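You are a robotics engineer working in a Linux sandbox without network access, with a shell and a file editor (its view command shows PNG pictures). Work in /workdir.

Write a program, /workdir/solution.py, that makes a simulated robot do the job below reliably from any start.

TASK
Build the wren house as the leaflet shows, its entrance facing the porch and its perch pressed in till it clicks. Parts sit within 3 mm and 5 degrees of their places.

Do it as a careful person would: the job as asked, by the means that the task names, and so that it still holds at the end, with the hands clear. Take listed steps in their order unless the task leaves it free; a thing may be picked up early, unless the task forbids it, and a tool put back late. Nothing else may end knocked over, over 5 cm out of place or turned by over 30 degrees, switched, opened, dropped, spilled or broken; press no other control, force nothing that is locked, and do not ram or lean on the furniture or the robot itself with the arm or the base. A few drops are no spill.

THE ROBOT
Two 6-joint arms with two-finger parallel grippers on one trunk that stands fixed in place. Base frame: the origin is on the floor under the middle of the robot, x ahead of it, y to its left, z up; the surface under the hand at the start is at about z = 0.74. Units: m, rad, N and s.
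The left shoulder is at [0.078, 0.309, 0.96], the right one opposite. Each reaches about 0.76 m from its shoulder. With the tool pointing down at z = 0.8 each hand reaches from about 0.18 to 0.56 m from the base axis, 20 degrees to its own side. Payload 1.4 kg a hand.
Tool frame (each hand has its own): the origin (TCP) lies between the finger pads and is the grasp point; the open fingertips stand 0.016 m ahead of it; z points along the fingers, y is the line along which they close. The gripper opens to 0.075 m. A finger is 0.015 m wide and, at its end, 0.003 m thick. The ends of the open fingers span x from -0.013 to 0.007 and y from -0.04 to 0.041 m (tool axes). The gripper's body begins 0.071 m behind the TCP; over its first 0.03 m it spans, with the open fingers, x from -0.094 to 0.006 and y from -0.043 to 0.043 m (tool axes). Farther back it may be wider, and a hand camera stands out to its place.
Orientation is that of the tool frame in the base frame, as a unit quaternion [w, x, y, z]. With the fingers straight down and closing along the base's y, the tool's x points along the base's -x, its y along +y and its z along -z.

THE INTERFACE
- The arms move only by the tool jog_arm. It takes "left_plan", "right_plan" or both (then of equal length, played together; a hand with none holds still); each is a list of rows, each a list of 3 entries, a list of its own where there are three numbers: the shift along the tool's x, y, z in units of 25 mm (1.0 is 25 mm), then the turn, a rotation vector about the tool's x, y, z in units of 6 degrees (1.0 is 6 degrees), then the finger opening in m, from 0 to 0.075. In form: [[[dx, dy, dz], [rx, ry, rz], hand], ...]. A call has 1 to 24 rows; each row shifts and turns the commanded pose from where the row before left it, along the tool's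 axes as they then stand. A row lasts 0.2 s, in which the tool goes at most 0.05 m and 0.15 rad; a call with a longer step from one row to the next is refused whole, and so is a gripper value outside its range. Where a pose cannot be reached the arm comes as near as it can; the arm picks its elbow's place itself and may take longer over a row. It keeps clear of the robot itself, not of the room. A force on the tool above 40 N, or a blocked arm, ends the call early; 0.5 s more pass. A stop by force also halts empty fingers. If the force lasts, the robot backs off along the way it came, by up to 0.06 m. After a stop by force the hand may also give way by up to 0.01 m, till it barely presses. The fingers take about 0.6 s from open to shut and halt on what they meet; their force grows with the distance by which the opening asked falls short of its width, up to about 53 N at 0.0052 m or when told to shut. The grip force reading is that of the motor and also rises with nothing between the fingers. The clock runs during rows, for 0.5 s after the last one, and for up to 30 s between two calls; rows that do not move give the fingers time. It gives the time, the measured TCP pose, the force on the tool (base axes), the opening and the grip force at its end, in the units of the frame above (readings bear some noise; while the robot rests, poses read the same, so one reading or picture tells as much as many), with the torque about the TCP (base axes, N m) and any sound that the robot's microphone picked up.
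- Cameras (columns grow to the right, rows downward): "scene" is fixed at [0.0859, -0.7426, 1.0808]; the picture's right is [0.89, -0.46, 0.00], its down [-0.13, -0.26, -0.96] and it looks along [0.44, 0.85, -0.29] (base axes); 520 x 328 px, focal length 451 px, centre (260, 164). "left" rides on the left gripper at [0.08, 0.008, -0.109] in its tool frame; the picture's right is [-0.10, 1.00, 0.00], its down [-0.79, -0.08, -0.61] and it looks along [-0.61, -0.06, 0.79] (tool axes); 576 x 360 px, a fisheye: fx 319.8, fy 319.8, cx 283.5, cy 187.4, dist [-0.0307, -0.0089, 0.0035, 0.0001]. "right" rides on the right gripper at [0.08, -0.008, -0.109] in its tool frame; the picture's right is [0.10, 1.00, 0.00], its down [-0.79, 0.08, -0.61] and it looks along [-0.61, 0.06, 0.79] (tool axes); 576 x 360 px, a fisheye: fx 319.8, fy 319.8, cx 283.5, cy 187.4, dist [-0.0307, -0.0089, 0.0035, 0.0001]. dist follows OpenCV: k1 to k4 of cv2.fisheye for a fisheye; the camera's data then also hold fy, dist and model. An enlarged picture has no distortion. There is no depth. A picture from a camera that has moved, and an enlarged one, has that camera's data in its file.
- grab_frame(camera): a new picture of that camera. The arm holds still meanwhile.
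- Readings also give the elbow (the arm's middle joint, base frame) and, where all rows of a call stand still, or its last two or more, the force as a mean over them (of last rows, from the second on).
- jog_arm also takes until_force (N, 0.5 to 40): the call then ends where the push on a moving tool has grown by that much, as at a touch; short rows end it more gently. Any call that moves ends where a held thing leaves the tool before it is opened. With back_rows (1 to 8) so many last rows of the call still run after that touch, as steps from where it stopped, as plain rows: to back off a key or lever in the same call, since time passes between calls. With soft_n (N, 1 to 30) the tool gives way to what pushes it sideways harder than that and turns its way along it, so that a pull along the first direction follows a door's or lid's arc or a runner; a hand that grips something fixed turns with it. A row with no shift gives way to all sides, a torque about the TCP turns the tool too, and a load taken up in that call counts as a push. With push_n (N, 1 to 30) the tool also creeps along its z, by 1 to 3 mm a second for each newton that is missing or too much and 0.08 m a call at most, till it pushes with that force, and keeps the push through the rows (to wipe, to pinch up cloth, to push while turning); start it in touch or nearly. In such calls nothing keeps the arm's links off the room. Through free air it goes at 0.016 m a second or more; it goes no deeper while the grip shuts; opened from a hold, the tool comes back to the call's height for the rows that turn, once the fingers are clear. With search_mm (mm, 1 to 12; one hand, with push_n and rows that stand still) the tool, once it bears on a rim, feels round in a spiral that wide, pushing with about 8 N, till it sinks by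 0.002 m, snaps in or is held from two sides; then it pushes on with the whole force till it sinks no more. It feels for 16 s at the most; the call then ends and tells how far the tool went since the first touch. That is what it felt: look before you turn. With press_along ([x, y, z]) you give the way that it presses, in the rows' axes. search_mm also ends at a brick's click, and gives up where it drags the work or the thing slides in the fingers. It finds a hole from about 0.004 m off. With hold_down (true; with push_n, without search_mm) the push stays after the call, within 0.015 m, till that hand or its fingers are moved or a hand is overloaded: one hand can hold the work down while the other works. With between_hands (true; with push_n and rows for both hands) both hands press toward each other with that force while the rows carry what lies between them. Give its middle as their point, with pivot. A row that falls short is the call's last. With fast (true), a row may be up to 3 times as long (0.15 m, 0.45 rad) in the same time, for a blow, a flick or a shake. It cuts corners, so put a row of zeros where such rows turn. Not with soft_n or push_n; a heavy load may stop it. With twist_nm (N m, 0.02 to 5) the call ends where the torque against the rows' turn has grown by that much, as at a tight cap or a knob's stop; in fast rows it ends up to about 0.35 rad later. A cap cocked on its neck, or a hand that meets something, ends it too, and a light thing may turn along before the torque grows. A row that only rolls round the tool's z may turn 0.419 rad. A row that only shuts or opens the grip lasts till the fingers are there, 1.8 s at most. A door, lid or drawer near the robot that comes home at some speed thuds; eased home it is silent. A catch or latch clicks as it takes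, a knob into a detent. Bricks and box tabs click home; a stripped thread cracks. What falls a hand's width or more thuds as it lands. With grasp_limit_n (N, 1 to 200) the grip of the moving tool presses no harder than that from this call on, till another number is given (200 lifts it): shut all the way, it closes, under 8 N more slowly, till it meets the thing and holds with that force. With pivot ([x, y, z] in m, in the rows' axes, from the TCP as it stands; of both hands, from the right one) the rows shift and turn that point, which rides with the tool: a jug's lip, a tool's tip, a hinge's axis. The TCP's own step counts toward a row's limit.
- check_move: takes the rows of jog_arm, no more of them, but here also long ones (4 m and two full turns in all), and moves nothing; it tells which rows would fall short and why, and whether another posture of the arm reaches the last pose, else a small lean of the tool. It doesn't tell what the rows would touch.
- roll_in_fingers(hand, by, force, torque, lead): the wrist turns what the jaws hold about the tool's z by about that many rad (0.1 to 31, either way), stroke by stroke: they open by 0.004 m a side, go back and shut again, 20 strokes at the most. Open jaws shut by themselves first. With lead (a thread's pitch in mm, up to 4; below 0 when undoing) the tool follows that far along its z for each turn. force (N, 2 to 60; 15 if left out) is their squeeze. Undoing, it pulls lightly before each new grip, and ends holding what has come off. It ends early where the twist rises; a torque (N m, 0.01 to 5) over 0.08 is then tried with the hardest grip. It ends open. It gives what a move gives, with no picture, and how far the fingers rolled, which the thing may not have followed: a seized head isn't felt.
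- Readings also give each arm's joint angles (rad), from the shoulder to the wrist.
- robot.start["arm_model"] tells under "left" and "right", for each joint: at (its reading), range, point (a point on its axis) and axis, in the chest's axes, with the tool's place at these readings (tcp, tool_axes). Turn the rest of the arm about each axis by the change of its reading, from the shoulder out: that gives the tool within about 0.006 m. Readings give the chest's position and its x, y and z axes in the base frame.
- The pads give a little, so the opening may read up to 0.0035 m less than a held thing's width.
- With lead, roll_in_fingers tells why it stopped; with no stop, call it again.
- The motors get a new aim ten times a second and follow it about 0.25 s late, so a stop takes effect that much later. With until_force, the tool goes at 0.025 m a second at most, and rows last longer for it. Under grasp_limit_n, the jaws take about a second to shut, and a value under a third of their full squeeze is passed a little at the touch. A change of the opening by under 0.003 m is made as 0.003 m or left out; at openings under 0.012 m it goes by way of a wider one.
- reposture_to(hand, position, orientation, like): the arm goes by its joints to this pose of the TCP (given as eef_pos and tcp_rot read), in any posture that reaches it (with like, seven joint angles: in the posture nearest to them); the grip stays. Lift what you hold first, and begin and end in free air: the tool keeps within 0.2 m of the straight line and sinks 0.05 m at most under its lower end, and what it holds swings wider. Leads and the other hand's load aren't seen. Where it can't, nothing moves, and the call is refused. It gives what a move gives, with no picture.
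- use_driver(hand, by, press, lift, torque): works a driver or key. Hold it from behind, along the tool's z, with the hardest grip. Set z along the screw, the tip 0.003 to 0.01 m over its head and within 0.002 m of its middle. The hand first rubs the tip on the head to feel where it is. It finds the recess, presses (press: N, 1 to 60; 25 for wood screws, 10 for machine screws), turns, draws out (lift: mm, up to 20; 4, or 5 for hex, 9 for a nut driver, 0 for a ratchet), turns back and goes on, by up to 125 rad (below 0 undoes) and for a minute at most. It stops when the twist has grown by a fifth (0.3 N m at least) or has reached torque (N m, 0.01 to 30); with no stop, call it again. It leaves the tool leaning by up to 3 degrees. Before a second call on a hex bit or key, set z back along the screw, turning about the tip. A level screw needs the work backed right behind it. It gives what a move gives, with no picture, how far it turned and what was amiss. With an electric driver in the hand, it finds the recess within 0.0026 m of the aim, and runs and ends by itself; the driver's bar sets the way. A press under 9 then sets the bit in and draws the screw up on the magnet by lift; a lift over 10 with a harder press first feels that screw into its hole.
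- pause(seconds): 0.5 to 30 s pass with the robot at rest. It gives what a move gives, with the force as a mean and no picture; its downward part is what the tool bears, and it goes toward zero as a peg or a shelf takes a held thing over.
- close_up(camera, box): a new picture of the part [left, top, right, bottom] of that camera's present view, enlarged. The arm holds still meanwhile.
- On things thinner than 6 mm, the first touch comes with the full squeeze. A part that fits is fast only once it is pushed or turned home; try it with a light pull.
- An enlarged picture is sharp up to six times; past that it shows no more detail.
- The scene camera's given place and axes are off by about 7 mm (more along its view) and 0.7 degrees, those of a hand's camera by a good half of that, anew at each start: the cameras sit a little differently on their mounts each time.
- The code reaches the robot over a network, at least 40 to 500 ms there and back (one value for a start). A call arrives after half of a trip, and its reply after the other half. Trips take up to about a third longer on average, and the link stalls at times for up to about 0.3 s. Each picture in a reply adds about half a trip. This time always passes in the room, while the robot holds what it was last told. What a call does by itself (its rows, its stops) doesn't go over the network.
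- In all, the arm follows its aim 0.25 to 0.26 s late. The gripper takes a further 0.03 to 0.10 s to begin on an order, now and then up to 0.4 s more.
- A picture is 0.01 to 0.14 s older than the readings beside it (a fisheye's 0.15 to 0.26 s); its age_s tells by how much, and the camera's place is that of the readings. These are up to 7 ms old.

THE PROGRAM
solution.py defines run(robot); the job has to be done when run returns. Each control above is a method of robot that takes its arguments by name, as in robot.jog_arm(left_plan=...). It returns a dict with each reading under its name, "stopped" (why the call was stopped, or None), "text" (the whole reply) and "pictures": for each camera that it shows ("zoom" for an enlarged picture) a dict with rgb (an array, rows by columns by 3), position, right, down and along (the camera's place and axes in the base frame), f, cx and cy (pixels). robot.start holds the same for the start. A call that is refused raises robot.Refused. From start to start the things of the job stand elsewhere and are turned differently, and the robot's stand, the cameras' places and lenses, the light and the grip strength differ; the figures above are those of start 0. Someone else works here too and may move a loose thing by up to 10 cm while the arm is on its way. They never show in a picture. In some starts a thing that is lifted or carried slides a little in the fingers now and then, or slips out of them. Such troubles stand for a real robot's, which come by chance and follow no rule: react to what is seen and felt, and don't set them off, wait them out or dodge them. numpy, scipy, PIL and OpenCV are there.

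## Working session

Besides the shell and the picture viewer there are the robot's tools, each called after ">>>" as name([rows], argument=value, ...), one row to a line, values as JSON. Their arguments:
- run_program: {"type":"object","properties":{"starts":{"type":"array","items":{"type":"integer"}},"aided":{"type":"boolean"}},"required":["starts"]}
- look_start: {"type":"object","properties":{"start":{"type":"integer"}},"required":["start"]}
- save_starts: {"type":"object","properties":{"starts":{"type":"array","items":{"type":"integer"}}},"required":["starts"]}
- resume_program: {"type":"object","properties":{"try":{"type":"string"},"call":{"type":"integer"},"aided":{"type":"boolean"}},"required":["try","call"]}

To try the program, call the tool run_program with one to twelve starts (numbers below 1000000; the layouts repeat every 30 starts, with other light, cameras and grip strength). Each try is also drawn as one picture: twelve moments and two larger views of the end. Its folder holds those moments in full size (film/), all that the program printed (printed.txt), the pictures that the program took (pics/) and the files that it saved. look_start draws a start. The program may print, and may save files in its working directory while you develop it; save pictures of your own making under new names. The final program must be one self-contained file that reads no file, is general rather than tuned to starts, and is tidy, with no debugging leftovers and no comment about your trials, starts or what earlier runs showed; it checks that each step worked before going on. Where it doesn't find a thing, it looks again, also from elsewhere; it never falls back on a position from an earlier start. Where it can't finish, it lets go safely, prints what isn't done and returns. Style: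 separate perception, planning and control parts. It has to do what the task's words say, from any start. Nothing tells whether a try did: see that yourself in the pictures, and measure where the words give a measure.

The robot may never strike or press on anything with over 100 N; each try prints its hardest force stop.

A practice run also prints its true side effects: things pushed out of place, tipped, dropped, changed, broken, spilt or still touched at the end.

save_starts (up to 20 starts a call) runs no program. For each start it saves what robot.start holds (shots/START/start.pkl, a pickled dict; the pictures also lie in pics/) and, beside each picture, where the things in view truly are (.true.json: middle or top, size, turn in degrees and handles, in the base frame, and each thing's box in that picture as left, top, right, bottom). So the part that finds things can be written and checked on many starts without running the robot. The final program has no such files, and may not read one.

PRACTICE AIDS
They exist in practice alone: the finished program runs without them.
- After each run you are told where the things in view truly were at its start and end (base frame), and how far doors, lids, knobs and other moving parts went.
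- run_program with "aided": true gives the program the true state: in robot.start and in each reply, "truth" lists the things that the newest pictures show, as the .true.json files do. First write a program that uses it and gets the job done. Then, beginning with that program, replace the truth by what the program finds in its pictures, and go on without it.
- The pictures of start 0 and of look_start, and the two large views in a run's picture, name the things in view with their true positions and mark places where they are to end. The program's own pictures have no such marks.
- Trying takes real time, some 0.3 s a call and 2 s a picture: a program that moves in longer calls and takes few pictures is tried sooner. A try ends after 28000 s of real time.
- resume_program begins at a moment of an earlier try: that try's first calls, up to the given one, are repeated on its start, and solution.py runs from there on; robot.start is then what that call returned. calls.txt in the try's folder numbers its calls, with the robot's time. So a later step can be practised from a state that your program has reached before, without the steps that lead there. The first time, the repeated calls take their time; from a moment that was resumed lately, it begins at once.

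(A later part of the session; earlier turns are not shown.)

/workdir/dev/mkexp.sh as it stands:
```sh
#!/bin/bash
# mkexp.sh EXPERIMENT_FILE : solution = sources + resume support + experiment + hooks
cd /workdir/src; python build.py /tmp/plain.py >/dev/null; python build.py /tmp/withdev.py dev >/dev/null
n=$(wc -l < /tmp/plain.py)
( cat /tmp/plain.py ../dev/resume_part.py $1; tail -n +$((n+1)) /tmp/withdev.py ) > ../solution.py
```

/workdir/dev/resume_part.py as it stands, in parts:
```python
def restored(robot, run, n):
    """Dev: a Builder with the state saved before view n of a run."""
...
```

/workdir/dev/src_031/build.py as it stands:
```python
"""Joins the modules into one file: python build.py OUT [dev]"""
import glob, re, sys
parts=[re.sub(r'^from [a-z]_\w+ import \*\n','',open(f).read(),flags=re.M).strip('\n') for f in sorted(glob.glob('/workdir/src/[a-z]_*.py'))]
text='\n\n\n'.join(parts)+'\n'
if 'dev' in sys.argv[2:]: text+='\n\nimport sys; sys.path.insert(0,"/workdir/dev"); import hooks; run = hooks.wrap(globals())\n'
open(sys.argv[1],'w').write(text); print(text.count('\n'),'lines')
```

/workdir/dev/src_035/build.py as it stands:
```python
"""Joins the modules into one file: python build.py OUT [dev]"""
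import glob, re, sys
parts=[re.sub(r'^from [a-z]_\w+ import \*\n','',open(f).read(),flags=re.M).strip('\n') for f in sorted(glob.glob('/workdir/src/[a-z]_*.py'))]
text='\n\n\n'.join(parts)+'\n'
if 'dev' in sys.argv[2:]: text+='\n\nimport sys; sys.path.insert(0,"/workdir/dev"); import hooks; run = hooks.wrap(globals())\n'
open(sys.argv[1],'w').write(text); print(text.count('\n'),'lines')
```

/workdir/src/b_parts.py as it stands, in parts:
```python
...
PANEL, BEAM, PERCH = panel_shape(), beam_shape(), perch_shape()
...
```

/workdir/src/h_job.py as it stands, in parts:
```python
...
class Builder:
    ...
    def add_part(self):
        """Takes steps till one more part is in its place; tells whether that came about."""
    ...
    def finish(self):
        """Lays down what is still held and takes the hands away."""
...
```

```bash
cd /workdir; cat dev/t3.py; ls runs | tail -30; grep -n "#39[0-9]\|#38[0-9]\|!!" runs/034_start7*/log.txt | head -40; ls runs/034_start7*/v | tail -20
```

```text
from rp import *
import time,re
np.set_printoptions(precision=2,suppress=True,linewidth=200)
sc,views,thing,D=state('035_start253',69)
P=Planner(sc); e=P.errand(BEAM); print(e and (e[2].hand, twist_of(e[2].tool)))
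for s,shape in ((2,WALL),(5,PLAIN),(7,BEAM),(8,PLAIN)):
    d=folder('034_start%d'%s); sc=restore(d,pickle.load(open(d+'/end.pkl','rb'))); P=Planner(sc)
    for part in sc.parts:
        if part.shape is shape and part.on is None:
            part.missing=False; t0=time.time()
            print(s,shape.name,sc.where(part)[:3,3],'errand',P.errand(shape) is not None)
            try:
                g,path=P.drag(part); print('   ',g.hand,np.degrees(rotvec(g.tool)),len(path),path[-1][:3,3],apart(path[-1],sc.where(part)),'%.1fs'%(time.time()-t0))
                keep=part.local; part.local=path[-1]; print('    then',P.errand(shape) is not None); part.local=keep
            except Setback as e: print('   ',e,time.time()-t0)
030_start132
030_start139
030_start142
030_start145
030_start147
030_start153
030_start182
031_start200
031_start201
031_start203
031_start204
032_start203
032_start233
033_start203
034_start0
034_start1
034_start2
034_start4
034_start5
034_start7
034_start8
034_start9
035_start242
035_start244
035_start246
035_start251
035_start253
035_start259
035_start263
035_start267
66:!! the plain gable slipped out of the fingers
87:!! the plain gable slipped out of the fingers
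109:!! the plain gable slipped out of the fingers
120:!! a straight move is out of reach
205:!! the wall slipped out of the fingers
220:!! the wall is not seen where it should be
331:!! the wall slipped out of the fingers
422:!! a move was refused: row 1 steps farther than a row can; nothing moved
497:!! the roof panel slipped out of the fingers
568:!! the roof panel slipped out of the fingers
581:!! the roof panel is not seen where it should be
646: 740.2 #385 WITHDRAW left
648: 741.8 #386 DELIVER ridge beam
654:!! the ridge beam slipped out of the fingers
655: 749.2 #390 WITHDRAW left
656: 749.2 #390 WITHDRAW right
657: 749.2 #390 FIND ridge beam
662: 749.2 #392 FETCH ridge beam
663:!! no grip on the ridge beam leads to its place
664: 749.2 #392 WITHDRAW left
665: 749.2 #392 WITHDRAW right
666: 749.2 #392 FIND ridge beam
671: 749.2 #394 FETCH ridge beam
672:!! no grip on the ridge beam leads to its place
673: 749.2 #394 WITHDRAW left
674: 749.2 #394 WITHDRAW right
675: 749.2 #394 FIND ridge beam
680: 749.2 #396 FETCH ridge beam
681:!! no grip on the ridge beam leads to its place
682: 749.2 #396 WITHDRAW left
683: 749.2 #396 WITHDRAW right
684: 749.2 #396 FIND ridge beam
689: 749.2 #398 FETCH ridge beam
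690:!! no grip on the ridge beam leads to its place
691: 749.2 #398 WITHDRAW left
692: 749.2 #398 WITHDRAW right
693: 749.2 #398 FIND ridge beam
699:!! no grip on the ridge beam leads to its place
708:!! no grip on the ridge beam leads to its place
711:!! Not in place: ridge beam, perch. Last setback: no grip on the ridge beam leads to its place.
122_search_10.pkl
122_sight_0.pkl
122_sight_1.pkl
122_sight_2.pkl
123.jpg
123_sight_10.pkl
124.jpg
124_search_10.pkl
124_sight_0.pkl
124_sight_1.pkl
124_sight_2.pkl
125.jpg
125_sight_10.pkl
126.jpg
126_search_10.pkl
126_sight_0.pkl
126_sight_1.pkl
126_sight_2.pkl
127.jpg
127_sight_10.pkl
```

```bash
cd /workdir; sed -n 655,664p runs/034_start7/log.txt; sed -n 385,395p runs/034_start7/calls.txt | cut -c1-200; cat > /tmp/exp_drag.py <<'EOF'


def run(robot):
    b = restored(robot, '034_start7', VIEW)
    for p in b.scene.parts:
        if p.shape is BEAM: p.fallen = True; p.missing = True
    b.add_part()
    b.finish()
EOF
cat dev/exp_stir.py | head -30
```

```text
 749.2 #390 WITHDRAW left
 749.2 #390 WITHDRAW right
 749.2 #390 FIND ridge beam
         v116l sight floor ok 0.83/99 [ 0.6  0.6  0.4  0.1 -0.1 -0.2] s4
         v116l sight tray ok 0.87/225 [ 0.7  0.1  0.6 -0.1 -0.2  0. ] s2
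         v116l search ridge beam ok 0.88/171 [ 131.4  -19.4   16.7  117.8 -135.4    0. ] s-1
         v117l sight ridge beam ok 0.66/142 [ 0.8 -0.3 -0.3  0.  -0.   0.2] s10
 749.2 #392 FETCH ridge beam
!! no grip on the ridge beam leads to its place
 749.2 #392 WITHDRAW left
385 741.8 s jog_arm
386 745.3 s jog_arm
387 746.5 s jog_arm
388 747.8 s jog_arm
389 749.2 s jog_arm
390 749.5 s grab_frame
391 753.3 s close_up
392 754.0 s grab_frame
393 757.9 s close_up
394 758.6 s grab_frame
395 762.5 s close_up


def run(robot):
    import os
    tag = os.path.basename(os.getcwd()).split('start')[1]
    b = restored(robot, '024_start' + tag, {'128': 91, '134': 89, '135': 88, '152': 83}[tag])
    scene, control = b.scene, b.control
    perch = scene.parts[-1]; hand = perch.on; backer = OTHER[hand]
    seat = b.planner.seat(perch, PLACES[PERCH][0]); fitting = Fitting(scene, perch, seat)
    b.see_at_house(perch, [backer, hand])
    backing = b.planner.backing(hand, fitting.tool(-fitting.guided))
    control.fingers(backer, SHUT)
    b.go(backer, scene.where(scene.house) @ shift(y=25) @ backing)
    res = {}; H0 = scene.where(scene.house)
    for k in range(4):
      for F, R in VARIANTS:
        a = 2 * np.pi * k / 4 + 0.6
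        dither = shift(2.2 * np.cos(a), 0, 2.2 * np.sin(a))
        scene.sight([control.look(backer)], scene.house)
        control.move(backer, scene.where(scene.house) @ shift(y=3) @ backing)
        control.move(backer, scene.where(scene.house) @ backing, step=0.002)
        scene.loosen_house(1); b.aim(fitting, [hand], dither)
        control.move(hand, fitting.tool(-1, dither), step=0.002)
        H = scene.where(scene.house); along = H[:3, 1]
        sq = Squeeze(control, {hand: (perch.local[:3, 3], along), backer: (FINGERTIPS.mean(0), -along)})
        if R:
            sq.to(F)
            t = np.linspace(0, 1, 49); r = R * MM * np.minimum(t / 0.75, (1 - t) / 0.25); ph = 2 * np.pi * 5 * t
            sq.stir(hand, np.c_[r * np.cos(ph), 0 * r, r * np.sin(ph)] @ H[:3, :3].T)
        sq.to(7); sq.ease(); scene.loosen_house(2); scene.loosen_load(hand, 0.7); b.see_at_house(perch, [hand])
```

```bash
cd /workdir; sed -i 's/VIEW/116/' /tmp/exp_drag.py; bash dev/mkexp.sh /tmp/exp_drag.py; tail -20 solution.py
```

```text
        t.on = sc.things[on] if isinstance(on, int) else on; t.local = local; t.missing = missing
    for f in sorted(glob.glob(d + '/v/*.pkl'))[::-1]:
        for v in pickle.load(open(f, 'rb'))['views']: c.casts.setdefault(v['hand'], v['cast'])
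        if len(c.casts) == 2: break
    for h in HANDS:
        c.first_pictures[h] = [None] * 4; c.drives[h] = Drive(sc.arms[h].inverse(read_pose(now, h))[0])
        c.openings[h] = SHUT if sc.load(h) or now[h + '_finger_gap'] < 0.002 else min(now[h + '_finger_gap'], OPEN)
    c._note(now, {}); b.surveys, b.sited = 1, True
    return b


def run(robot):
    b = restored(robot, '034_start7', 116)
    for p in b.scene.parts:
        if p.shape is BEAM: p.fallen = True; p.missing = True
    b.add_part()
    b.finish()


import sys; sys.path.insert(0,"/workdir/dev"); import hooks; run = hooks.wrap(globals())
```

>>> resume_program(try="034_start7", call=389, aided=true)

```text
start 7: the program ran to its end; ended at 795 s after 30 calls; force stops 1, the hardest at 49 N; side effects: none; picture: runs/036_start7/film.png
truly, at the start (base frame, m): wren house floor middle [0.385, 0.09, 0.749], turned 21.0 degrees; plain gable middle [0.449, 0.358, 0.828], turned -103.0 degrees; entrance gable middle [0.381, 0.373, 0.828], turned -103.0 degrees; wren house wall middle [0.308, 0.39, 0.803], turned -103.0 degrees; roof panel middle [0.393, -0.099, 0.759], turned 85.0 degrees; wren house wall middle [0.239, 0.406, 0.803], turned -103.0 degrees; roof panel middle [0.417, -0.268, 0.759], turned 171.0 degrees; ridge beam middle [0.247, -0.146, 0.758], turned -4.0 degrees; perch middle [0.293, -0.081, 0.755], turned 125.0 degrees; roof parts board middle [0.344, -0.188, 0.751], turned -94.0 degrees; slotted wall board middle [0.342, 0.382, 0.752], turned -103.0 degrees; wren house leaflet middle [0.663, 0.069, 0.873], turned -96.0 degrees
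truly, at the end (base frame, m): wren house floor middle [0.385, 0.09, 0.749], turned 21.0 degrees; plain gable middle [0.361, 0.151, 0.821], turned -159.0 degrees; entrance gable middle [0.397, 0.057, 0.821], turned 21.0 degrees; wren house wall middle [0.425, 0.123, 0.796], turned 111.0 degrees; roof panel middle [0.477, -0.056, 0.757], turned 75.0 degrees; wren house wall middle [0.332, 0.086, 0.796], turned 111.0 degrees; roof panel middle [0.305, 0.005, 0.763], turned -116.0 degrees; ridge beam middle [0.379, 0.105, 0.892], turned 21.0 degrees; perch middle [0.296, -0.08, 0.755], turned 127.0 degrees; slotted wall board middle [0.342, 0.382, 0.752], turned -103.0 degrees; roof parts board middle [0.344, -0.188, 0.751], turned -94.0 degrees
```

```bash
cd /workdir; cat runs/036_start7/log.txt | cut -c1-200; sed -n 480,655p runs/034_start7/log.txt | cut -c1-170 | grep -v "^       [lr] p"
```

```text
 746.2 #2 FIND ridge beam
         v001l sight tray ok 0.77/175 [ 0.5 -0.6  0.4 -0.  -0.1 -0.2] s2
         v001l search ridge beam ok 0.99/180 [126.1 111.7   6.8   0.5   0.5 165.1] s-1
         v002l sight ridge beam ok 0.83/163 [ 0.6  1.2  0.6 -0.1  0.   0. ] s16
 746.2 #4 FETCH ridge beam
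 746.2 #4 TAKE ridge beam grip[  0.    2.3  25.9 121.  121.  -12.7]
       l p[ 252.8 -143.1  808.2] lag[ 0.9  0.5 -0.8 -0.1 -0.1  0.3] F[ 1.1 -2.7  0.5] gap 0.0   stops so far: 1, the hardest at 49 N
       l p[ 252.9 -144.   810.1] lag[-1.4  0.1 -1.7 -0.1 -0.2  0.2] F[ 0.5 -0.2 -0. ] gap 63.7   stops so far: 1, the hardest at 49 N
         v003l sight ridge beam ok 0.87/138 [ 0.3 -0.1  1.2 -0.1 -0.1 -0.1] s5
       l p[ 251.3 -144.7  777.3] lag[-0.6 -1.1  3.4  0.1  0.1  0. ] F[ 0.7 -1.9  0.1] gap 63.7   stops so far: 1, the hardest at 49 N
         v004l sight ridge beam ok 0.86/173 [ 0.4  0.   1.  -0.2 -0.   0. ] s6
       l p[ 250.8 -145.   774.5] lag[-1.8 -1.5  1.4  0.3 -0.3  0. ] F[ 0.6 -1.2 -0.9] gap 63.7   stops so far: 1, the hardest at 49 N
       l p[ 253.2 -143.8  776.8] lag[-0.9  0.8 -1.2 -0.4  0.3 -0. ] F[-2.   1.8 -0.8] gap 63.7   stops so far: 1, the hardest at 49 N
       l p[ 251.7 -142.4  774.8] lag[ 0.8 -0.9  0.6  0.1 -0.  -0. ] F[ 1.  -3.2 -0.6] gap 63.7   stops so far: 1, the hardest at 49 N
       l p[ 252.3 -143.1  776.3] lag[-1.   0.6 -1.4 -0.  -0.3 -0. ] F[-0.1 -0.1 -0.1] gap 45.0   stops so far: 1, the hardest at 49 N
 762.1 #13 WITHDRAW left
       l p[ 252.7 -142.6  807.5] lag[0.8 0.3 0.9 0.  0.1 0. ] F[ 1.4 -0.6 -1.9] gap 45.0   stops so far: 1, the hardest at 49 N
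 763.6 #14 DELIVER ridge beam
       l p[377.1 109.3 939.6] lag[-0.8 -0.4  1.   0.4  0.  -0.3] F[ 1.6 -0.2 -0.2] gap 45.0   stops so far: 1, the hardest at 49 N
         v005l sight floor FAIL 0.15/40  
         v005l sight ridge beam ok 0.95/139 [-0.1 -2.3  2.  -0.5  0.   0. ] s2
 768.6 #16 WATCH right ridge beam
       r p[ 238.2 -407.  1002.6] lag[ 0.  0.  0. -0.  0. -0.] F[ 0. -0. -0.] gap 74.4   stops so far: 1, the hardest at 49 N
       r p[ 353.2  -64.7 1070.2] lag[ 2.3  2.3  1.7 -0.5 -0.1 -0.2] F[-1.4 -0.6 -1.5] gap 74.4   stops so far: 1, the hardest at 49 N
         v006r sight floor ok 0.53/413 [ 1.  -2.4 -0.6 -0.1  0.  -0.4] s7
         v006r sight ridge beam ok 0.92/133 [-0.6  1.1 -0.1  0.6  0.1  0.1] s2
         v007l sight floor FAIL 0.15/40  
         v007l sight ridge beam ok 0.91/134 [ 0.  -0.3  0.1 -0.3  0.   0. ] s0
       l p[377.4 112.1 926.2] lag[-0.1  0.9  0.5 -0.3  0.   0. ] F[0.1 1.  0.1] gap 45.0   stops so far: 1, the hardest at 49 N
 776.6 #21 INSERT  
         v008r sight floor ok 0.52/356 [ 0.1  0.  -0.   0.   0.  -0.1] s1
         v008r sight ridge beam ok 0.91/130 [-0.2  0.6  0.1  0.2  0.   0. ] s1
         v009l sight floor FAIL 0.13/35  
         v009l sight ridge beam ok 0.94/138 [-0.  -0.1  0.1  0.   0.   0. ] s0
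       l p[376.4 111.6 923.1] lag[-0.1 -0.2  0.4  0.2  0.3 -0. ] F[-0.1  0.1 -0.5] gap 45.0   stops so far: 1, the hardest at 49 N
       l p[376.4 112.4 907.1] lag[ 0.3  0.2 -1.7  0.2  0.  -0. ] F[ 1.6 -1.2  6.4] gap 45.0 U  stops so far: 1, the hardest at 49 N
   => depth 14.3 of 14 offsets [ 0.2  0.5 -0.3  0.2  0.5 -0.3]
 781.3 #25 RELEASE ridge beam
       l p[376.6 112.4 907.5] lag[-0.2  0.2 -0.4 -0.  -0.  -0.1] F[-0.1 -0.2  0.4] gap 59.0   stops so far: 1, the hardest at 49 N
 783.3 #26 WITHDRAW left
       l p[375.6 112.8 937. ] lag[ 1.4 -1.2  2.3  0.  -0.2  0.3] F[-0.1 -0.3 -1.3] gap 59.0   stops so far: 1, the hardest at 49 N
 784.9 #27 CHECK ridge beam  
         v010r sight floor ok 0.47/301 [ 0.  -0.  -0.  -0.   0.  -0.1] s0
         v010r sight ridge beam ok 0.93/148 [ 0.2  0.4  0.2  0.  -0.4  0.1] s0
         v011l sight floor FAIL 0.17/67  
         v011l sight ridge beam ok 0.91/171 [ 1.3  0.3 -0.2 -0.1 -0.   0. ] s2
   => placed ridge beam [ 0.6  0.8 -0.3 -0.1 -0.3  0.1]
 784.9 #29 FINISH 
 784.9 #29 WITHDRAW left
       l p[377.1 113.  943.7] lag[-1.6  0.6 -2.4 -0.1 -0.1 -0.1] F[-0.1  0.5 -0.9] gap 59.0   stops so far: 1, the hardest at 49 N
 787.3 #30 WITHDRAW right
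       l p[ 242.4  410.4 1007.6] lag[ 3.1 -0.1 -2.4 -0.   0.3  0.1] F[ 0.2  0.  -0.1] gap 59.0   stops so far: 1, the hardest at 49 N
       r p[ 243.5 -410.4 1007.9] lag[ 1.   0.1 -2.9  0.5 -0.4  0.1] F[ 0.7 -1.   1.6] gap 74.4   stops so far: 1, the hardest at 49 N
errors {'left': array([-1.2, -0.2,  0.7,  1.5,  0.2,  0.9,  0. ,  0.1, -0.1,  0.5,  0.5,  0. ]), 'right': array([ 1.6,  0.3, -1.6, -1.4,  1.9, -3.9,  0. ,  0.1,  0.2,  0.6,  0.4,  0. ])} cpu 6.1322182
         v085r sight roof panel ok 0.84/240 [-0.4  0.1  0.2 -0.   0.   0. ] s0
         v086r sight roof panel ok 0.94/235 [-0.   0.4  0.   0.   0.   0. ] s1
 572.6 #293 WITHDRAW right
 573.9 #294 DELIVER roof panel
   => DROP roof panel [351.  -38.7 906.7]
!! the roof panel slipped out of the fingers
 581.7 #298 WITHDRAW left
 581.7 #298 WITHDRAW right
 581.7 #298 FIND roof panel
         v087r sight floor ok 0.94/682 [ 1.3  0.1  0.9  0.1 -0.2 -0.1] s1
         v087r sight rack ok 0.94/31 [-0.1  0.   0.1 -0.   0.  -0. ] s0
         v087r sight tray ok 1.00/39 [-0.   0.1  0.1  0.  -0.   0. ] s0
         v087r search roof panel ok 0.95/150 [-8.1 40.7  1.9 18.1 21.  29.8] s-1
         v088r sight roof panel ok 0.84/189 [ 0.1  0.  -0.2 -0.  -0.2  0. ] s0
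 581.7 #300 FETCH roof panel
 581.7 #300 TAKE roof panel grip[  -9.    -2.3   27.  -121.  -121.   -12.7]
         v089l sight roof panel ok 0.93/236 [0.2 1.5 1.5 0.2 0.2 0.1] s5
         v090l sight roof panel ok 0.86/194 [-0.2  0.4  0.6  0.   0.   0. ] s2
 607.5 #311 WITHDRAW left
 608.9 #312 DELIVER roof panel
         v091l sight floor ok 0.75/197 [0.  1.2 0.  0.1 0.  0.1] s2
         v091l sight roof panel ok 0.89/174 [-0.2 -1.7  0.1 -0.3  0.  -0. ] s1
 612.9 #314 WATCH right roof panel
         v092r sight floor ok 0.90/499 [-0.3 -1.8 -1.1 -0.2  0.1  0.1] s7
         v092r sight roof panel ok 0.96/128 [-0.5  0.2  0.1  0.4 -0.2  0.1] s3
         v093l sight floor ok 0.75/195 [-0.2  0.  -0.  -0.   0.   0. ] s1
         v093l sight roof panel ok 0.88/177 [ 0.  -0.2 -0.1 -0.3 -0.  -0.1] s0
 621.1 #319 INSERT  
         v094r sight floor ok 0.91/470 [-0.1 -0.2 -0.1 -0.   0.   0. ] s3
         v094r sight roof panel ok 1.00/132 [ 0.3  0.5 -0.4  0.2 -0.   0.1] s2
         v095l sight floor ok 0.88/239 [-0.3  0.4 -0.2  0.   0.1  0. ] s3
         v095l sight roof panel ok 0.91/181 [ 0.  -0.3  0.2 -0.1 -0.1 -0. ] s1
   => depth 11.5 of 12 offsets [1.3 1.  0.5 1.1 1.  0.5]
 627.7 #325 RELEASE roof panel
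 629.5 #326 WITHDRAW left
 631.1 #327 CHECK roof panel  
         v096r sight floor ok 0.93/459 [ 0.3 -0.4 -0.   0.   0.1 -0. ] s2
         v096r sight roof panel ok 0.77/155 [-0.1  0.6  0.   0.3  0.3 -0.1] s0
         v097l sight floor ok 0.87/264 [-0.8  0.1 -0.  -0.   0.1 -0.1] s4
         v097l sight roof panel ok 0.87/218 [ 0.4 -0.1  0.6 -0.2 -0.   0.1] s5
   => placed roof panel [-0.2  0.7  0.7  0.1  0.3 -0. ]
 631.1 #329 FETCH roof panel
 631.1 #329 TAKE roof panel grip[  -9.    -7.8   25.9 -100.8  100.8   41.8]
         v098l sight roof panel ok 0.76/184 [ 0.4 -0.1  1.1 -0.2 -0.1 -0.1] s6
         v099l sight roof panel ok 0.74/167 [ 0.8 -0.8 -0.  -0.1 -0.1 -0.1] s7
 647.9 #338 WITHDRAW left
 649.4 #339 DELIVER roof panel
!! the roof panel slipped out of the fingers
 653.2 #340 WITHDRAW left
 653.2 #340 WITHDRAW right
 653.2 #340 FIND roof panel
         v100l sight tray ok 0.88/52 [ 0.8 -1.1  0.5 -0.1 -0.1 -0.1] s1
         v100l search roof panel ok 0.67/101 [ 16.3   5.4  27.7 -21.   35.6 168.1] s-1
         v101l sight roof panel ok 0.56/99 [ 0.1  6.7  1.3 -0.   0.1 -0.3] s3
 653.2 #342 FETCH roof panel
 653.2 #342 TAKE roof panel grip[-29.8   0.   25.9   0.  135.    0. ]
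         v102r sight roof panel FAIL 0.17/32  
!! the roof panel is not seen where it should be
 667.0 #346 WITHDRAW left
 667.0 #346 WITHDRAW right
 667.0 #346 FIND roof panel
         v103r sight floor ok 0.83/492 [-0.5 -0.5 -1.2 -0.1  0.   0.1] s2
         v103r sight tray FAIL 0.77/33  
         v103r search roof panel ok 0.93/232 [  -9.1  -15.5  -46.3    8.9  -57.9 -159.8] s-1
         v104r sight roof panel ok 0.81/211 [ 0.1 -0.   0.1  0.1 -0.   0. ] s0
 667.0 #348 FETCH roof panel
 667.0 #348 TAKE roof panel grip[  -9.    -6.3   26.8 -107.3  107.3   33.8]
         v105l sight roof panel ok 0.68/108 [-0.1 -0.  -0.3  0.2 -0.   0.2] s8
         v106l sight roof panel ok 0.78/193 [ 0.1  0.8  0.5  0.1 -0.2  0.1] s2
 692.0 #357 WITHDRAW left
 694.4 #358 DELIVER roof panel
         v107l sight floor ok 0.55/60 [-0.3  0.4 -0.1  0.1  0.1 -0. ] s0
         v107l sight roof panel ok 0.78/173 [-1.6 -0.3  0.3 -1.6  6.2  0.6] s50
 700.0 #360 WATCH right roof panel
         v108r sight floor ok 0.70/434 [-1.6 -1.3  0.4 -0.1  0.2 -0.1] s7
         v108r sight roof panel ok 0.93/211 [-0.   0.9 -1.5 -0.2  0.3 -0.1] s8
         v109l sight floor ok 0.66/77 [-0.   0.2 -0.1  0.  -0.  -0.1] s2
         v109l sight roof panel ok 0.73/165 [-0.  -0.1  0.7  0.2  0.1 -0. ] s2
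 709.4 #365 INSERT  
         v110r sight floor ok 0.71/383 [-0.   0.   0.2  0.  -0.  -0. ] s1
         v110r sight roof panel ok 0.95/212 [-0.4 -0.3 -0.2  0.   0.1  0. ] s2
         v111l sight floor ok 0.85/97 [-0.1  0.2  0.   0.1  0.  -0.1] s1
         v111l sight roof panel ok 0.67/152 [ 0.1 -0.1  0.2 -0.   0.  -0. ] s2
   => depth 11.3 of 12 offsets [0.2 0.  0.4 0.4 0.  0.7]
 715.1 #370 RELEASE roof panel
 716.6 #371 WITHDRAW left
 718.6 #372 CHECK roof panel  
         v112r sight floor ok 0.70/345 [-0.5 -0.4  0.2  0.  -0.   0.1] s1
         v112r sight roof panel ok 0.85/191 [-1.9 -1.2 -0.3 -0.2 -0.1  0.4] s1
         v113l sight floor ok 0.75/135 [ 0.1  0.9 -0.   0.1  0.  -0. ] s2
         v113l sight roof panel ok 0.73/126 [ 1.4  1.   0.7  0.2 -0.1 -0.2] s4
   => placed roof panel [-1.2 -0.3  0.8 -0.2 -0.2  0.1]
 718.6 #374 FETCH ridge beam
 718.6 #374 TAKE ridge beam grip[  -0.    -2.3   25.9 -121.   121.    12.7]
         v114l sight ridge beam ok 0.83/119 [-0.8 -0.2  0.9  0.1  0.1  0.1] s3
         v115l sight ridge beam ok 0.82/155 [ 1.3  0.2  1.1  0.2 -0.1 -0.1] s8
 740.2 #385 WITHDRAW left
 741.8 #386 DELIVER ridge beam
   => DROP ridge beam [351.9 -11.9 918.2]
!! the ridge beam slipped out of the fingers
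 749.2 #390 WITHDRAW left
```

View /workdir/runs/036_start7/film.png

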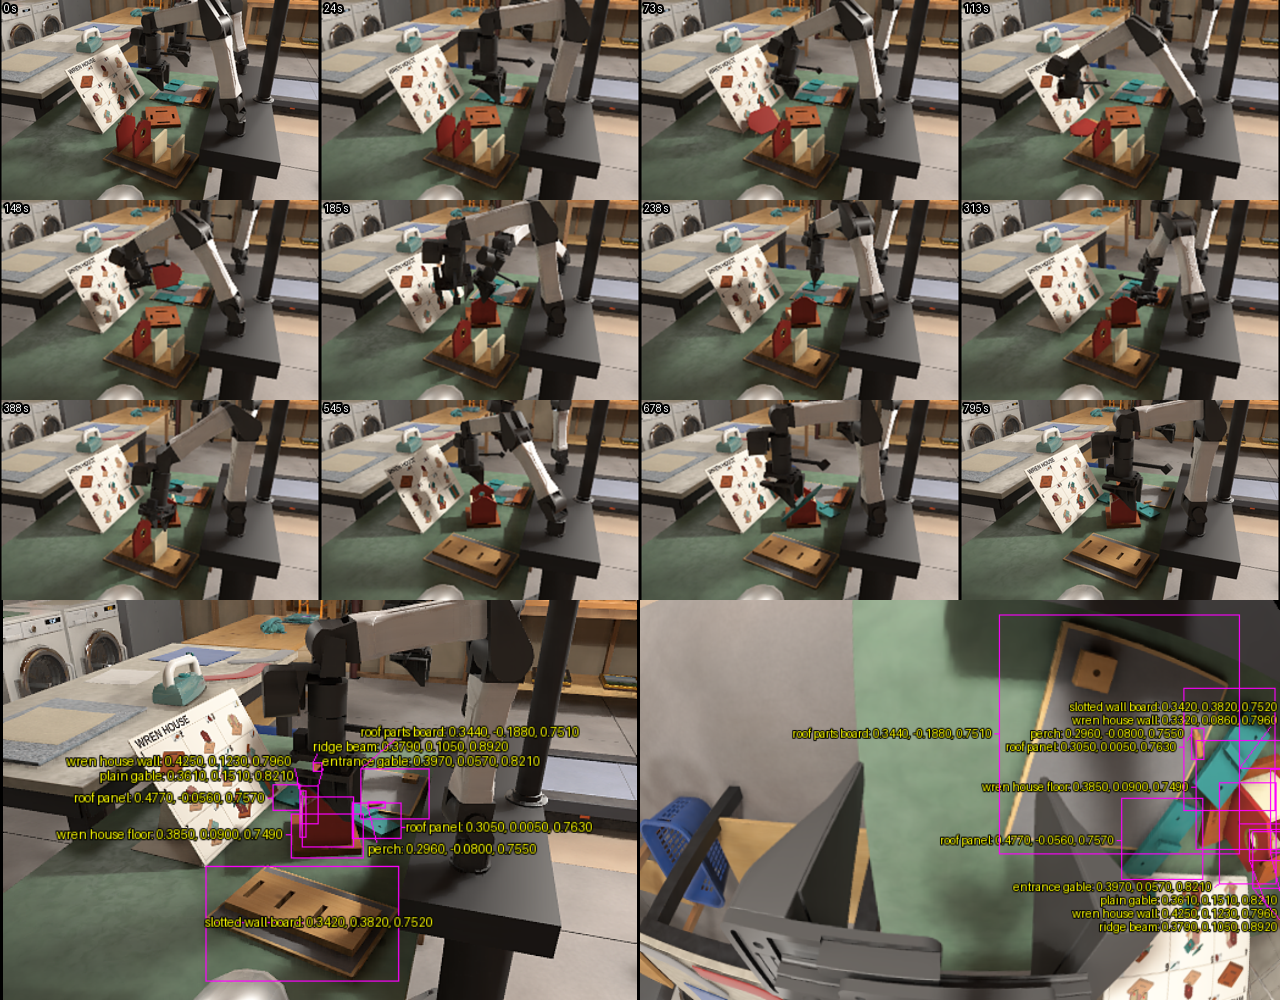

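```bash
cd /workdir/src; cat b_parts.py
```

```text
from a_geometry import *

# ======================================================================================================================
# Models of the kit and of the hand, drawn in mm
# ======================================================================================================================

COLOURS = ["orange", "red", "cream", "teal", "wood", "dowel", "grey"]
SHARP, SMOOTH, RIM = 0, 1, 2


def rect(x0, x1, y0, y1):
    return [(x0, y0), (x1, y0), (x1, y1), (x0, y1)]


class Shape:
    """A thing as convex solids, which hide and collide, and as points along its edges, which are seen."""

    def __init__(self, name, colour):
        self.name, self.main_colour = name, colour
        self.solids, self.corners, self._rows = [], [], []

    def solid(self, points):
        points = np.asarray(points, float) * MM
        self.solids.append(np.unique(np.round(ConvexHull(points).equations, 6), axis=0))
        self.corners.append(points)

    def box(self, x0, x1, y0, y1, z0, z1):
        self.solid([(x, y, z) for x, y in rect(x0, x1, y0, y1) for z in (z0, z1)])
        return self

    def edge(self, a, b, n1, n2, colour=None, kind=SHARP, spacing=3.0):
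        """The edge from a to b between the faces with the normals n1 and n2."""
        a, b = np.asarray(a, float), np.asarray(b, float)
        length = np.linalg.norm(b - a)
        count = max(1, round(length / spacing))
        for s in (np.arange(count) + 0.5) / count:
            self._rows.append(np.r_[(a + s * (b - a)) * MM, (b - a) / length, n1, n2, kind,
                                    COLOURS.index(colour or self.main_colour)])

    def prism(self, outline, lo, hi, axes, colour=None, skip=(), spacing=3.0):
        """outline runs anticlockwise in axes[0:2] and is drawn out along axes[2]. Faces in skip get no edges."""
        order = ["xyz".index(c) for c in axes]

        def at(u, v, w):
            p = np.zeros(3)
            p[order] = u, v, w
            return p

        self.solid([at(u, v, w) for u, v in outline for w in (lo, hi)])
        sides = list(zip(outline, outline[1:] + outline[:1]))
        normals = [unit(at(b[1] - a[1], a[0] - b[0], 0)) for a, b in sides]
        for i, (a, b) in enumerate(sides):
            following = (i + 1) % len(sides)
            for name, w, sign in (("lo", lo, -1), ("hi", hi, 1)):
                if i not in skip and name not in skip:
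                    self.edge(at(*a, w), at(*b, w), normals[i], at(0, 0, sign), colour, spacing=spacing)
            if i not in skip and following not in skip:
                self.edge(at(*b, lo), at(*b, hi), normals[i], normals[following], colour, spacing=0.4 * spacing)
        return self

    def rod(self, start, axis, profile, colour=None, spacing=1.5, sides=16):
        """A convex body of revolution; profile lists (distance along the axis, radius)."""
        axis = unit(axis)
        u = unit(np.cross(axis, [0, 1, 0] if abs(axis[1]) < 0.7 else [1, 0, 0]))
        v = np.cross(axis, u)

        def radial(k):
            return np.cos(2 * np.pi * k / sides) * u + np.sin(2 * np.pi * k / sides) * v

        def at(i, k):
            return np.asarray(start, float) + profile[i][0] * axis + profile[i][1] * radial(k)

        def face(i, k):
            if i < 0 or i >= len(profile) - 1:
                return -axis if i < 0 else axis
            (s0, r0), (s1, r1) = profile[i], profile[i + 1]
            return unit((s1 - s0) * radial(k + 0.5) + (r0 - r1) * axis)

        self.solid([at(i, k) for i in range(len(profile)) for k in range(0, sides, 2)])
        for k in range(sides):
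            for i in range(len(profile)):
                self.edge(at(i, k), at(i, k + 1), face(i - 1, k), face(i, k), colour, SMOOTH, spacing)
                if i + 1 < len(profile):
                    self.edge(at(i, k), at(i + 1, k), face(i, k - 1), face(i, k), colour, SMOOTH, spacing)
        return self

    def opening(self, loop, normal, spacing=2.0):
        """The rim of a slot in the face with this normal."""
        loop = np.asarray(loop, float)
        for a, b in zip(loop, np.roll(loop, -1, axis=0)):
            wall = unit(np.cross(normal, b - a))
            self.edge(a, b, normal, wall * np.sign(wall @ (loop.mean(0) - a)), None, RIM, spacing)

    def hole(self, centre, normal, radius, sides=16):
        u = unit(np.cross(normal, [1, 0, 0]))
        a = 2 * np.pi * np.arange(sides)[:, None] / sides
        ring = np.cos(a) * u + np.sin(a) * np.cross(normal, u)
        self.opening(centre + radius / np.cos(np.pi / sides) * ring, normal, 3.0)

    def done(self):
        rows = np.array(self._rows).reshape(-1, 14)
        self.points, self.along, self.n1, self.n2 = (rows[:, i:i + 3] for i in (0, 3, 6, 9))
        self.kind, self.colour = rows[:, 12].astype(int), rows[:, 13].astype(int)
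        every = np.vstack(self.corners)
        self.lo, self.hi = every.min(0), every.max(0)
        self.middle = (self.lo + self.hi) / 2
        self.radius = np.linalg.norm(every - self.middle, axis=1).max()
        self.skin = self.points[np.unique(np.round(self.points / (9 * MM)), axis=0, return_index=True)[1]]
        return self


SLOPE = 35.0
SLOPE_PEG = np.array([36.0, 95 + 19 * np.tan(np.radians(SLOPE))])
RIDGE = 95 + 43 * np.tan(np.radians(SLOPE))
TAB = 14.0
PERCH_HEIGHT = 36.0
RING = np.array([0, 0, 75]) * MM


def floor_shape():
    """The origin is on top, amid the four slots; the porch lies toward -y."""
    shape = Shape("floor", "orange").prism(rect(-75, 75, -100, 70), -18, 0, "xyz")
    for side in (-50, 50):
        shape.opening([(x, side + y, 0) for x, y in rect(-28.5, 28.5, -5.5, 5.5)], (0, 0, 1))
        shape.opening([(side + x, y, 0) for x, y in rect(-5.5, 5.5, -20.5, 20.5)], (0, 0, 1))
    return shape.done()


def add_tab(shape, half):
    shape.prism([(1.5 - half, -TAB), (half - 1.5, -TAB), (half, 1.5 - TAB), (half, 0), (-half, 0), (-half, 1.5 - TAB)],
                -5, 5, "xzy", "wood", skip=(3,))


def gable_shape(entrance):
    """The origin is amid the lower edge; the entrance's ring faces -y."""
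    shape = Shape("entrance gable" if entrance else "plain gable", "red")
    shape.prism([(-55, 0), (55, 0), (55, 95), (12, RIDGE), (-12, RIDGE), (-55, 95)], -5, 5, "xzy")
    add_tab(shape, 28)
    shape.rod((0, 0, RIDGE), (0, 0, 1), [(0, 3), (13, 3), (14, 2)], "wood")
    for side in (-1, 1):
        normal = (side * np.sin(np.radians(SLOPE)), 0, np.cos(np.radians(SLOPE)))
        shape.rod((side * SLOPE_PEG[0], 0, SLOPE_PEG[1]), normal, [(0, 3), (11, 3), (12, 2)], "wood")
    if entrance:
        shape.hole(np.array([0, -5, PERCH_HEIGHT]), (0, -1, 0), 3.7)
        shape.solid([(21 * np.cos(a), y, 75 + 21 * np.sin(a)) for a in np.arange(8) * np.pi / 4 for y in (-7, -5)])
    return shape.done()


def wall_shape():
    shape = Shape("wall", "cream").prism(rect(-44, 44, 0, 91), -5, 5, "xzy")
    add_tab(shape, 20)
    return shape.done()


def panel_shape():
    """The origin is amid the underside; +x runs up the roof."""
    shape = Shape("roof panel", "teal").prism(rect(-39, 39, -76, 76), 0, 8, "xyz")
    shape.prism(rect(-39, 21, -7, 7), 8, 20, "xyz", skip=("lo",), spacing=2)
    for y in (-50, 50):
        shape.hole(np.array([11, y, 8]), (0, 0, 1), 3.8)
    return shape.done()


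def beam_shape():
    shape = Shape("ridge beam", "orange").prism(rect(-23, 23, -80, 80), 10, 18, "xyz")
    shape.prism(rect(-9.5, 9.5, -79.5, 79.5), 0, 10, "xyz", skip=("hi",))
    for y in (-50, 50):
        shape.hole(np.array([0, y, 18]), (0, 0, 1), 3.85)
    return shape.done()


def perch_shape():
    """The origin is at the shoulder; the thin tip points along +x."""
    shape = Shape("perch", "dowel").rod((0, 0, 0), (1, 0, 0), [(-36, 4.8), (-35.5, 5.6), (-34.3, 6), (0, 6)], spacing=1.0)
    return shape.rod((0, 0, 0), (1, 0, 0), [(0, 3.6), (7.5, 3.6), (9, 2.4)], spacing=0.7).done()


def tray_shape():
    """The origin is on top, amid the mat, whose edges are the ones looked for."""
    shape, corners = Shape("tray", "grey").box(-125, 125, -150, 150, -9, 0), [(x, y, 0) for x, y in rect(-120, 120, -145, 145)]
    for a, b in zip(corners, corners[1:] + corners[:1]):
        shape.edge(a, b, (0, 0, 1), unit(np.add(a, b) - (0, 0, 9999)), spacing=6)
    return shape.done()


# A finger, from its tip to its root: z, the x of its back edge, and its thickness. Its front edge is at x = 6.
FINGER = np.array([(16, -5, 2.5), (12, -8.5, 3.1), (-8, -26.5, 6.6), (-14, -32, 7.9), (-25, -42, 12.3),
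                   (-38, -61, 17.5), (-52, -82, 24.5), (-62, -95, 24.5)])


@lru_cache(maxsize=None)
def hand_shape(gap):
    """The hand, in the tool's frame, with the edges that its own camera sees."""
    shape = Shape("hand", "grey").box(-94, 8, -50, 50, -101, -60)
    for side in (-1, 1):
        def at(x, thickness, z):
            return x, side * (gap / MM / 2 + thickness), z

        shape.solid([at(x, t, z) for z, back, thick in FINGER for x in (back, 6) for t in (0, thick)])
        shape.edge(at(6, 2.92, 13), at(5.97, 6.64, -8), (1, 0, 0), (0, side, 3), spacing=1)
        shape.edge(at(6.46, 7.88, -14), at(6.85, 17.49, -38), (1, 0, 0), (0, side, 3), spacing=1)
        shape.edge(at(6, 0.7, 15.7), at(6, 1.9, 15.7), (1, 0, 0), (0, 0, 1), spacing=0.15)
    return shape.done()


FLOOR, PLAIN, ENTRANCE, WALL = floor_shape(), gable_shape(False), gable_shape(True), wall_shape()
PANEL, BEAM, PERCH = panel_shape(), beam_shape(), perch_shape()
BOARDS = (PLAIN, ENTRANCE, WALL)
BLOCK = Shape("perch block", "wood").prism(rect(-20, 20, -20, 20), 0, 14, "xyz", spacing=2).done()
TRAY = tray_shape()
BORDER = Shape("tray's border", "wood").box(-127, 127, 143, 152, -9, 0).box(-127, 127, -152, -143, -9, 0)
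BORDER.box(118, 127, -152, 152, -9, 0).box(-127, -118, -152, 152, -9, 0).done()
RACK = Shape("rack", "wood").prism(rect(-60, 60, -130, 130), -16, 0, "xyz", spacing=8).box(-100, 100, -150, 150, -25, -16).done()
LEAFLET = Shape("leaflet", "grey").prism([(0, 0), (3, 0), (155, 264), (152, 265)], -210, 210, "yzx", spacing=10).done()
WRIST = Shape("wrist", "grey").box(-86, -2, -42, 42, -260, -101).box(-2, 108, -27, 27, -138, -92).done()
FOREARM = Shape("forearm", "grey").box(-280, 40, -42, 42, -42, 42).done()
STAND = Shape("stand", "grey").box(-92, 158, -500, 500, 827, 900).box(-82, 3, -45, 45, 890, 1600).done()
WORKTOP = Shape("bench", "grey").box(100, 1200, -1000, 1000, 600, 740).done()

BENCH, TRAY_TOP = 740.0, 749.0

# The arms keep farther from the robot's stand unless the work is close to it
FURNITURE, BARE_FURNITURE = ([(STAND, shift(x=spare)), (WORKTOP, SAME)] for spare in (12, 0))

# Where the boards stand in the rack, the perch's block on the tray, and the perch in its block
RACK_SLOTS = [(WALL, shift(0, -105)), (WALL, shift(0, -35)), (ENTRANCE, shift(0, 40)), (PLAIN, shift(0, 110))]
BLOCK_SPOT, IN_BLOCK = shift(80, -105), shift(z=14) @ turn("y", 90)

# How things lie on a level surface at z = 0; the first is the usual one
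RESTS = {FLOOR: [shift(z=18)], PANEL: [SAME], BEAM: [SAME, shift(z=18) @ turn("y", 180)], PERCH: [shift(z=6)],
         RACK: [shift(z=25)], TRAY: [shift(z=9)], LEAFLET: [SAME]}
RESTS.update({board: [shift(z=5) @ turn("x", 90), shift(z=5) @ turn("x", -90)] for board in BOARDS})


def set_on_level(shape, T):
    """The pose T raised or lowered till the shape touches the level z = 0."""
    return pose(None, (0, 0, -apply(T, np.vstack(shape.corners))[:, 2].min())) @ T


def leanings(shape):
    """Poses on a level surface at z = 0 with one side of a shape up after another, in steps of about 35 degrees."""
    return [set_on_level(shape, turn("x", tilt) @ turn("z", around)) for tilt in range(0, 181, 30)
            for around in np.arange(0, 359, 360 / max(1, 2 * round(5 * np.sin(np.radians(tilt)))))
            if around < 180 or len(LIKE_TURNS[shape]) == 1]


# Where the parts go, in the floor's frame
PLACES = {
    PLAIN: [shift(0, 50, 0)],
    WALL: [shift(x, 0, 0) @ turn("z", 90) for x in (-50, 50)],
    ENTRANCE: [shift(0, -50, 0)],
    PANEL: [turn("z", a) @ shift(-SLOPE_PEG[0], 0, SLOPE_PEG[1]) @ turn("y", -SLOPE) @ shift(-11) for a in (0, 180)],
    BEAM: [shift(0, 0, RIDGE)],
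    PERCH: [shift(0, -55, PERCH_HEIGHT) @ turn("z", 90)],
}
LEAFLET_ORDER = [PLAIN, WALL, WALL, ENTRANCE, PANEL, PANEL, BEAM, PERCH]

# The turns after which a part looks and fits as before
HALF_TURN = np.array([SAME, turn("z", 180)])
LIKE_TURNS = {FLOOR: SAME[None], PLAIN: HALF_TURN, ENTRANCE: SAME[None], WALL: HALF_TURN, PANEL: SAME[None],
              BEAM: HALF_TURN, PERCH: np.array([turn("x", a) for a in range(0, 360, 15)])}

# The way in which a part goes into its place, in its own frame; how many mm of it are guided; the points that lead
WAYS = {PLAIN: ((0, 0, -1), TAB, [(-28, 0, -TAB), (28, 0, -TAB)]), WALL: ((0, 0, -1), TAB, [(-20, 0, -TAB), (20, 0, -TAB)]),
        PANEL: ((0, 0, -1), 12.0, [(11, -50, 0), (11, 50, 0)]), BEAM: ((0, 0, -1), 14.0, [(0, -50, 0), (0, 50, 0)]),
        PERCH: ((1, 0, 0), 9.0, [(9, 0, 0)])}
WAYS[ENTRANCE] = WAYS[PLAIN]

# Boards that go in close beside others come down this much nearer to the porch
ASIDE = {WALL: shift(y=-9), ENTRANCE: shift(y=-9)}


def drawn_out(shape, mm):
    """The pose of a part that is drawn so many mm out of its place, in the frame of that place."""
    return shift(*-mm * np.array(WAYS[shape][0]))
```

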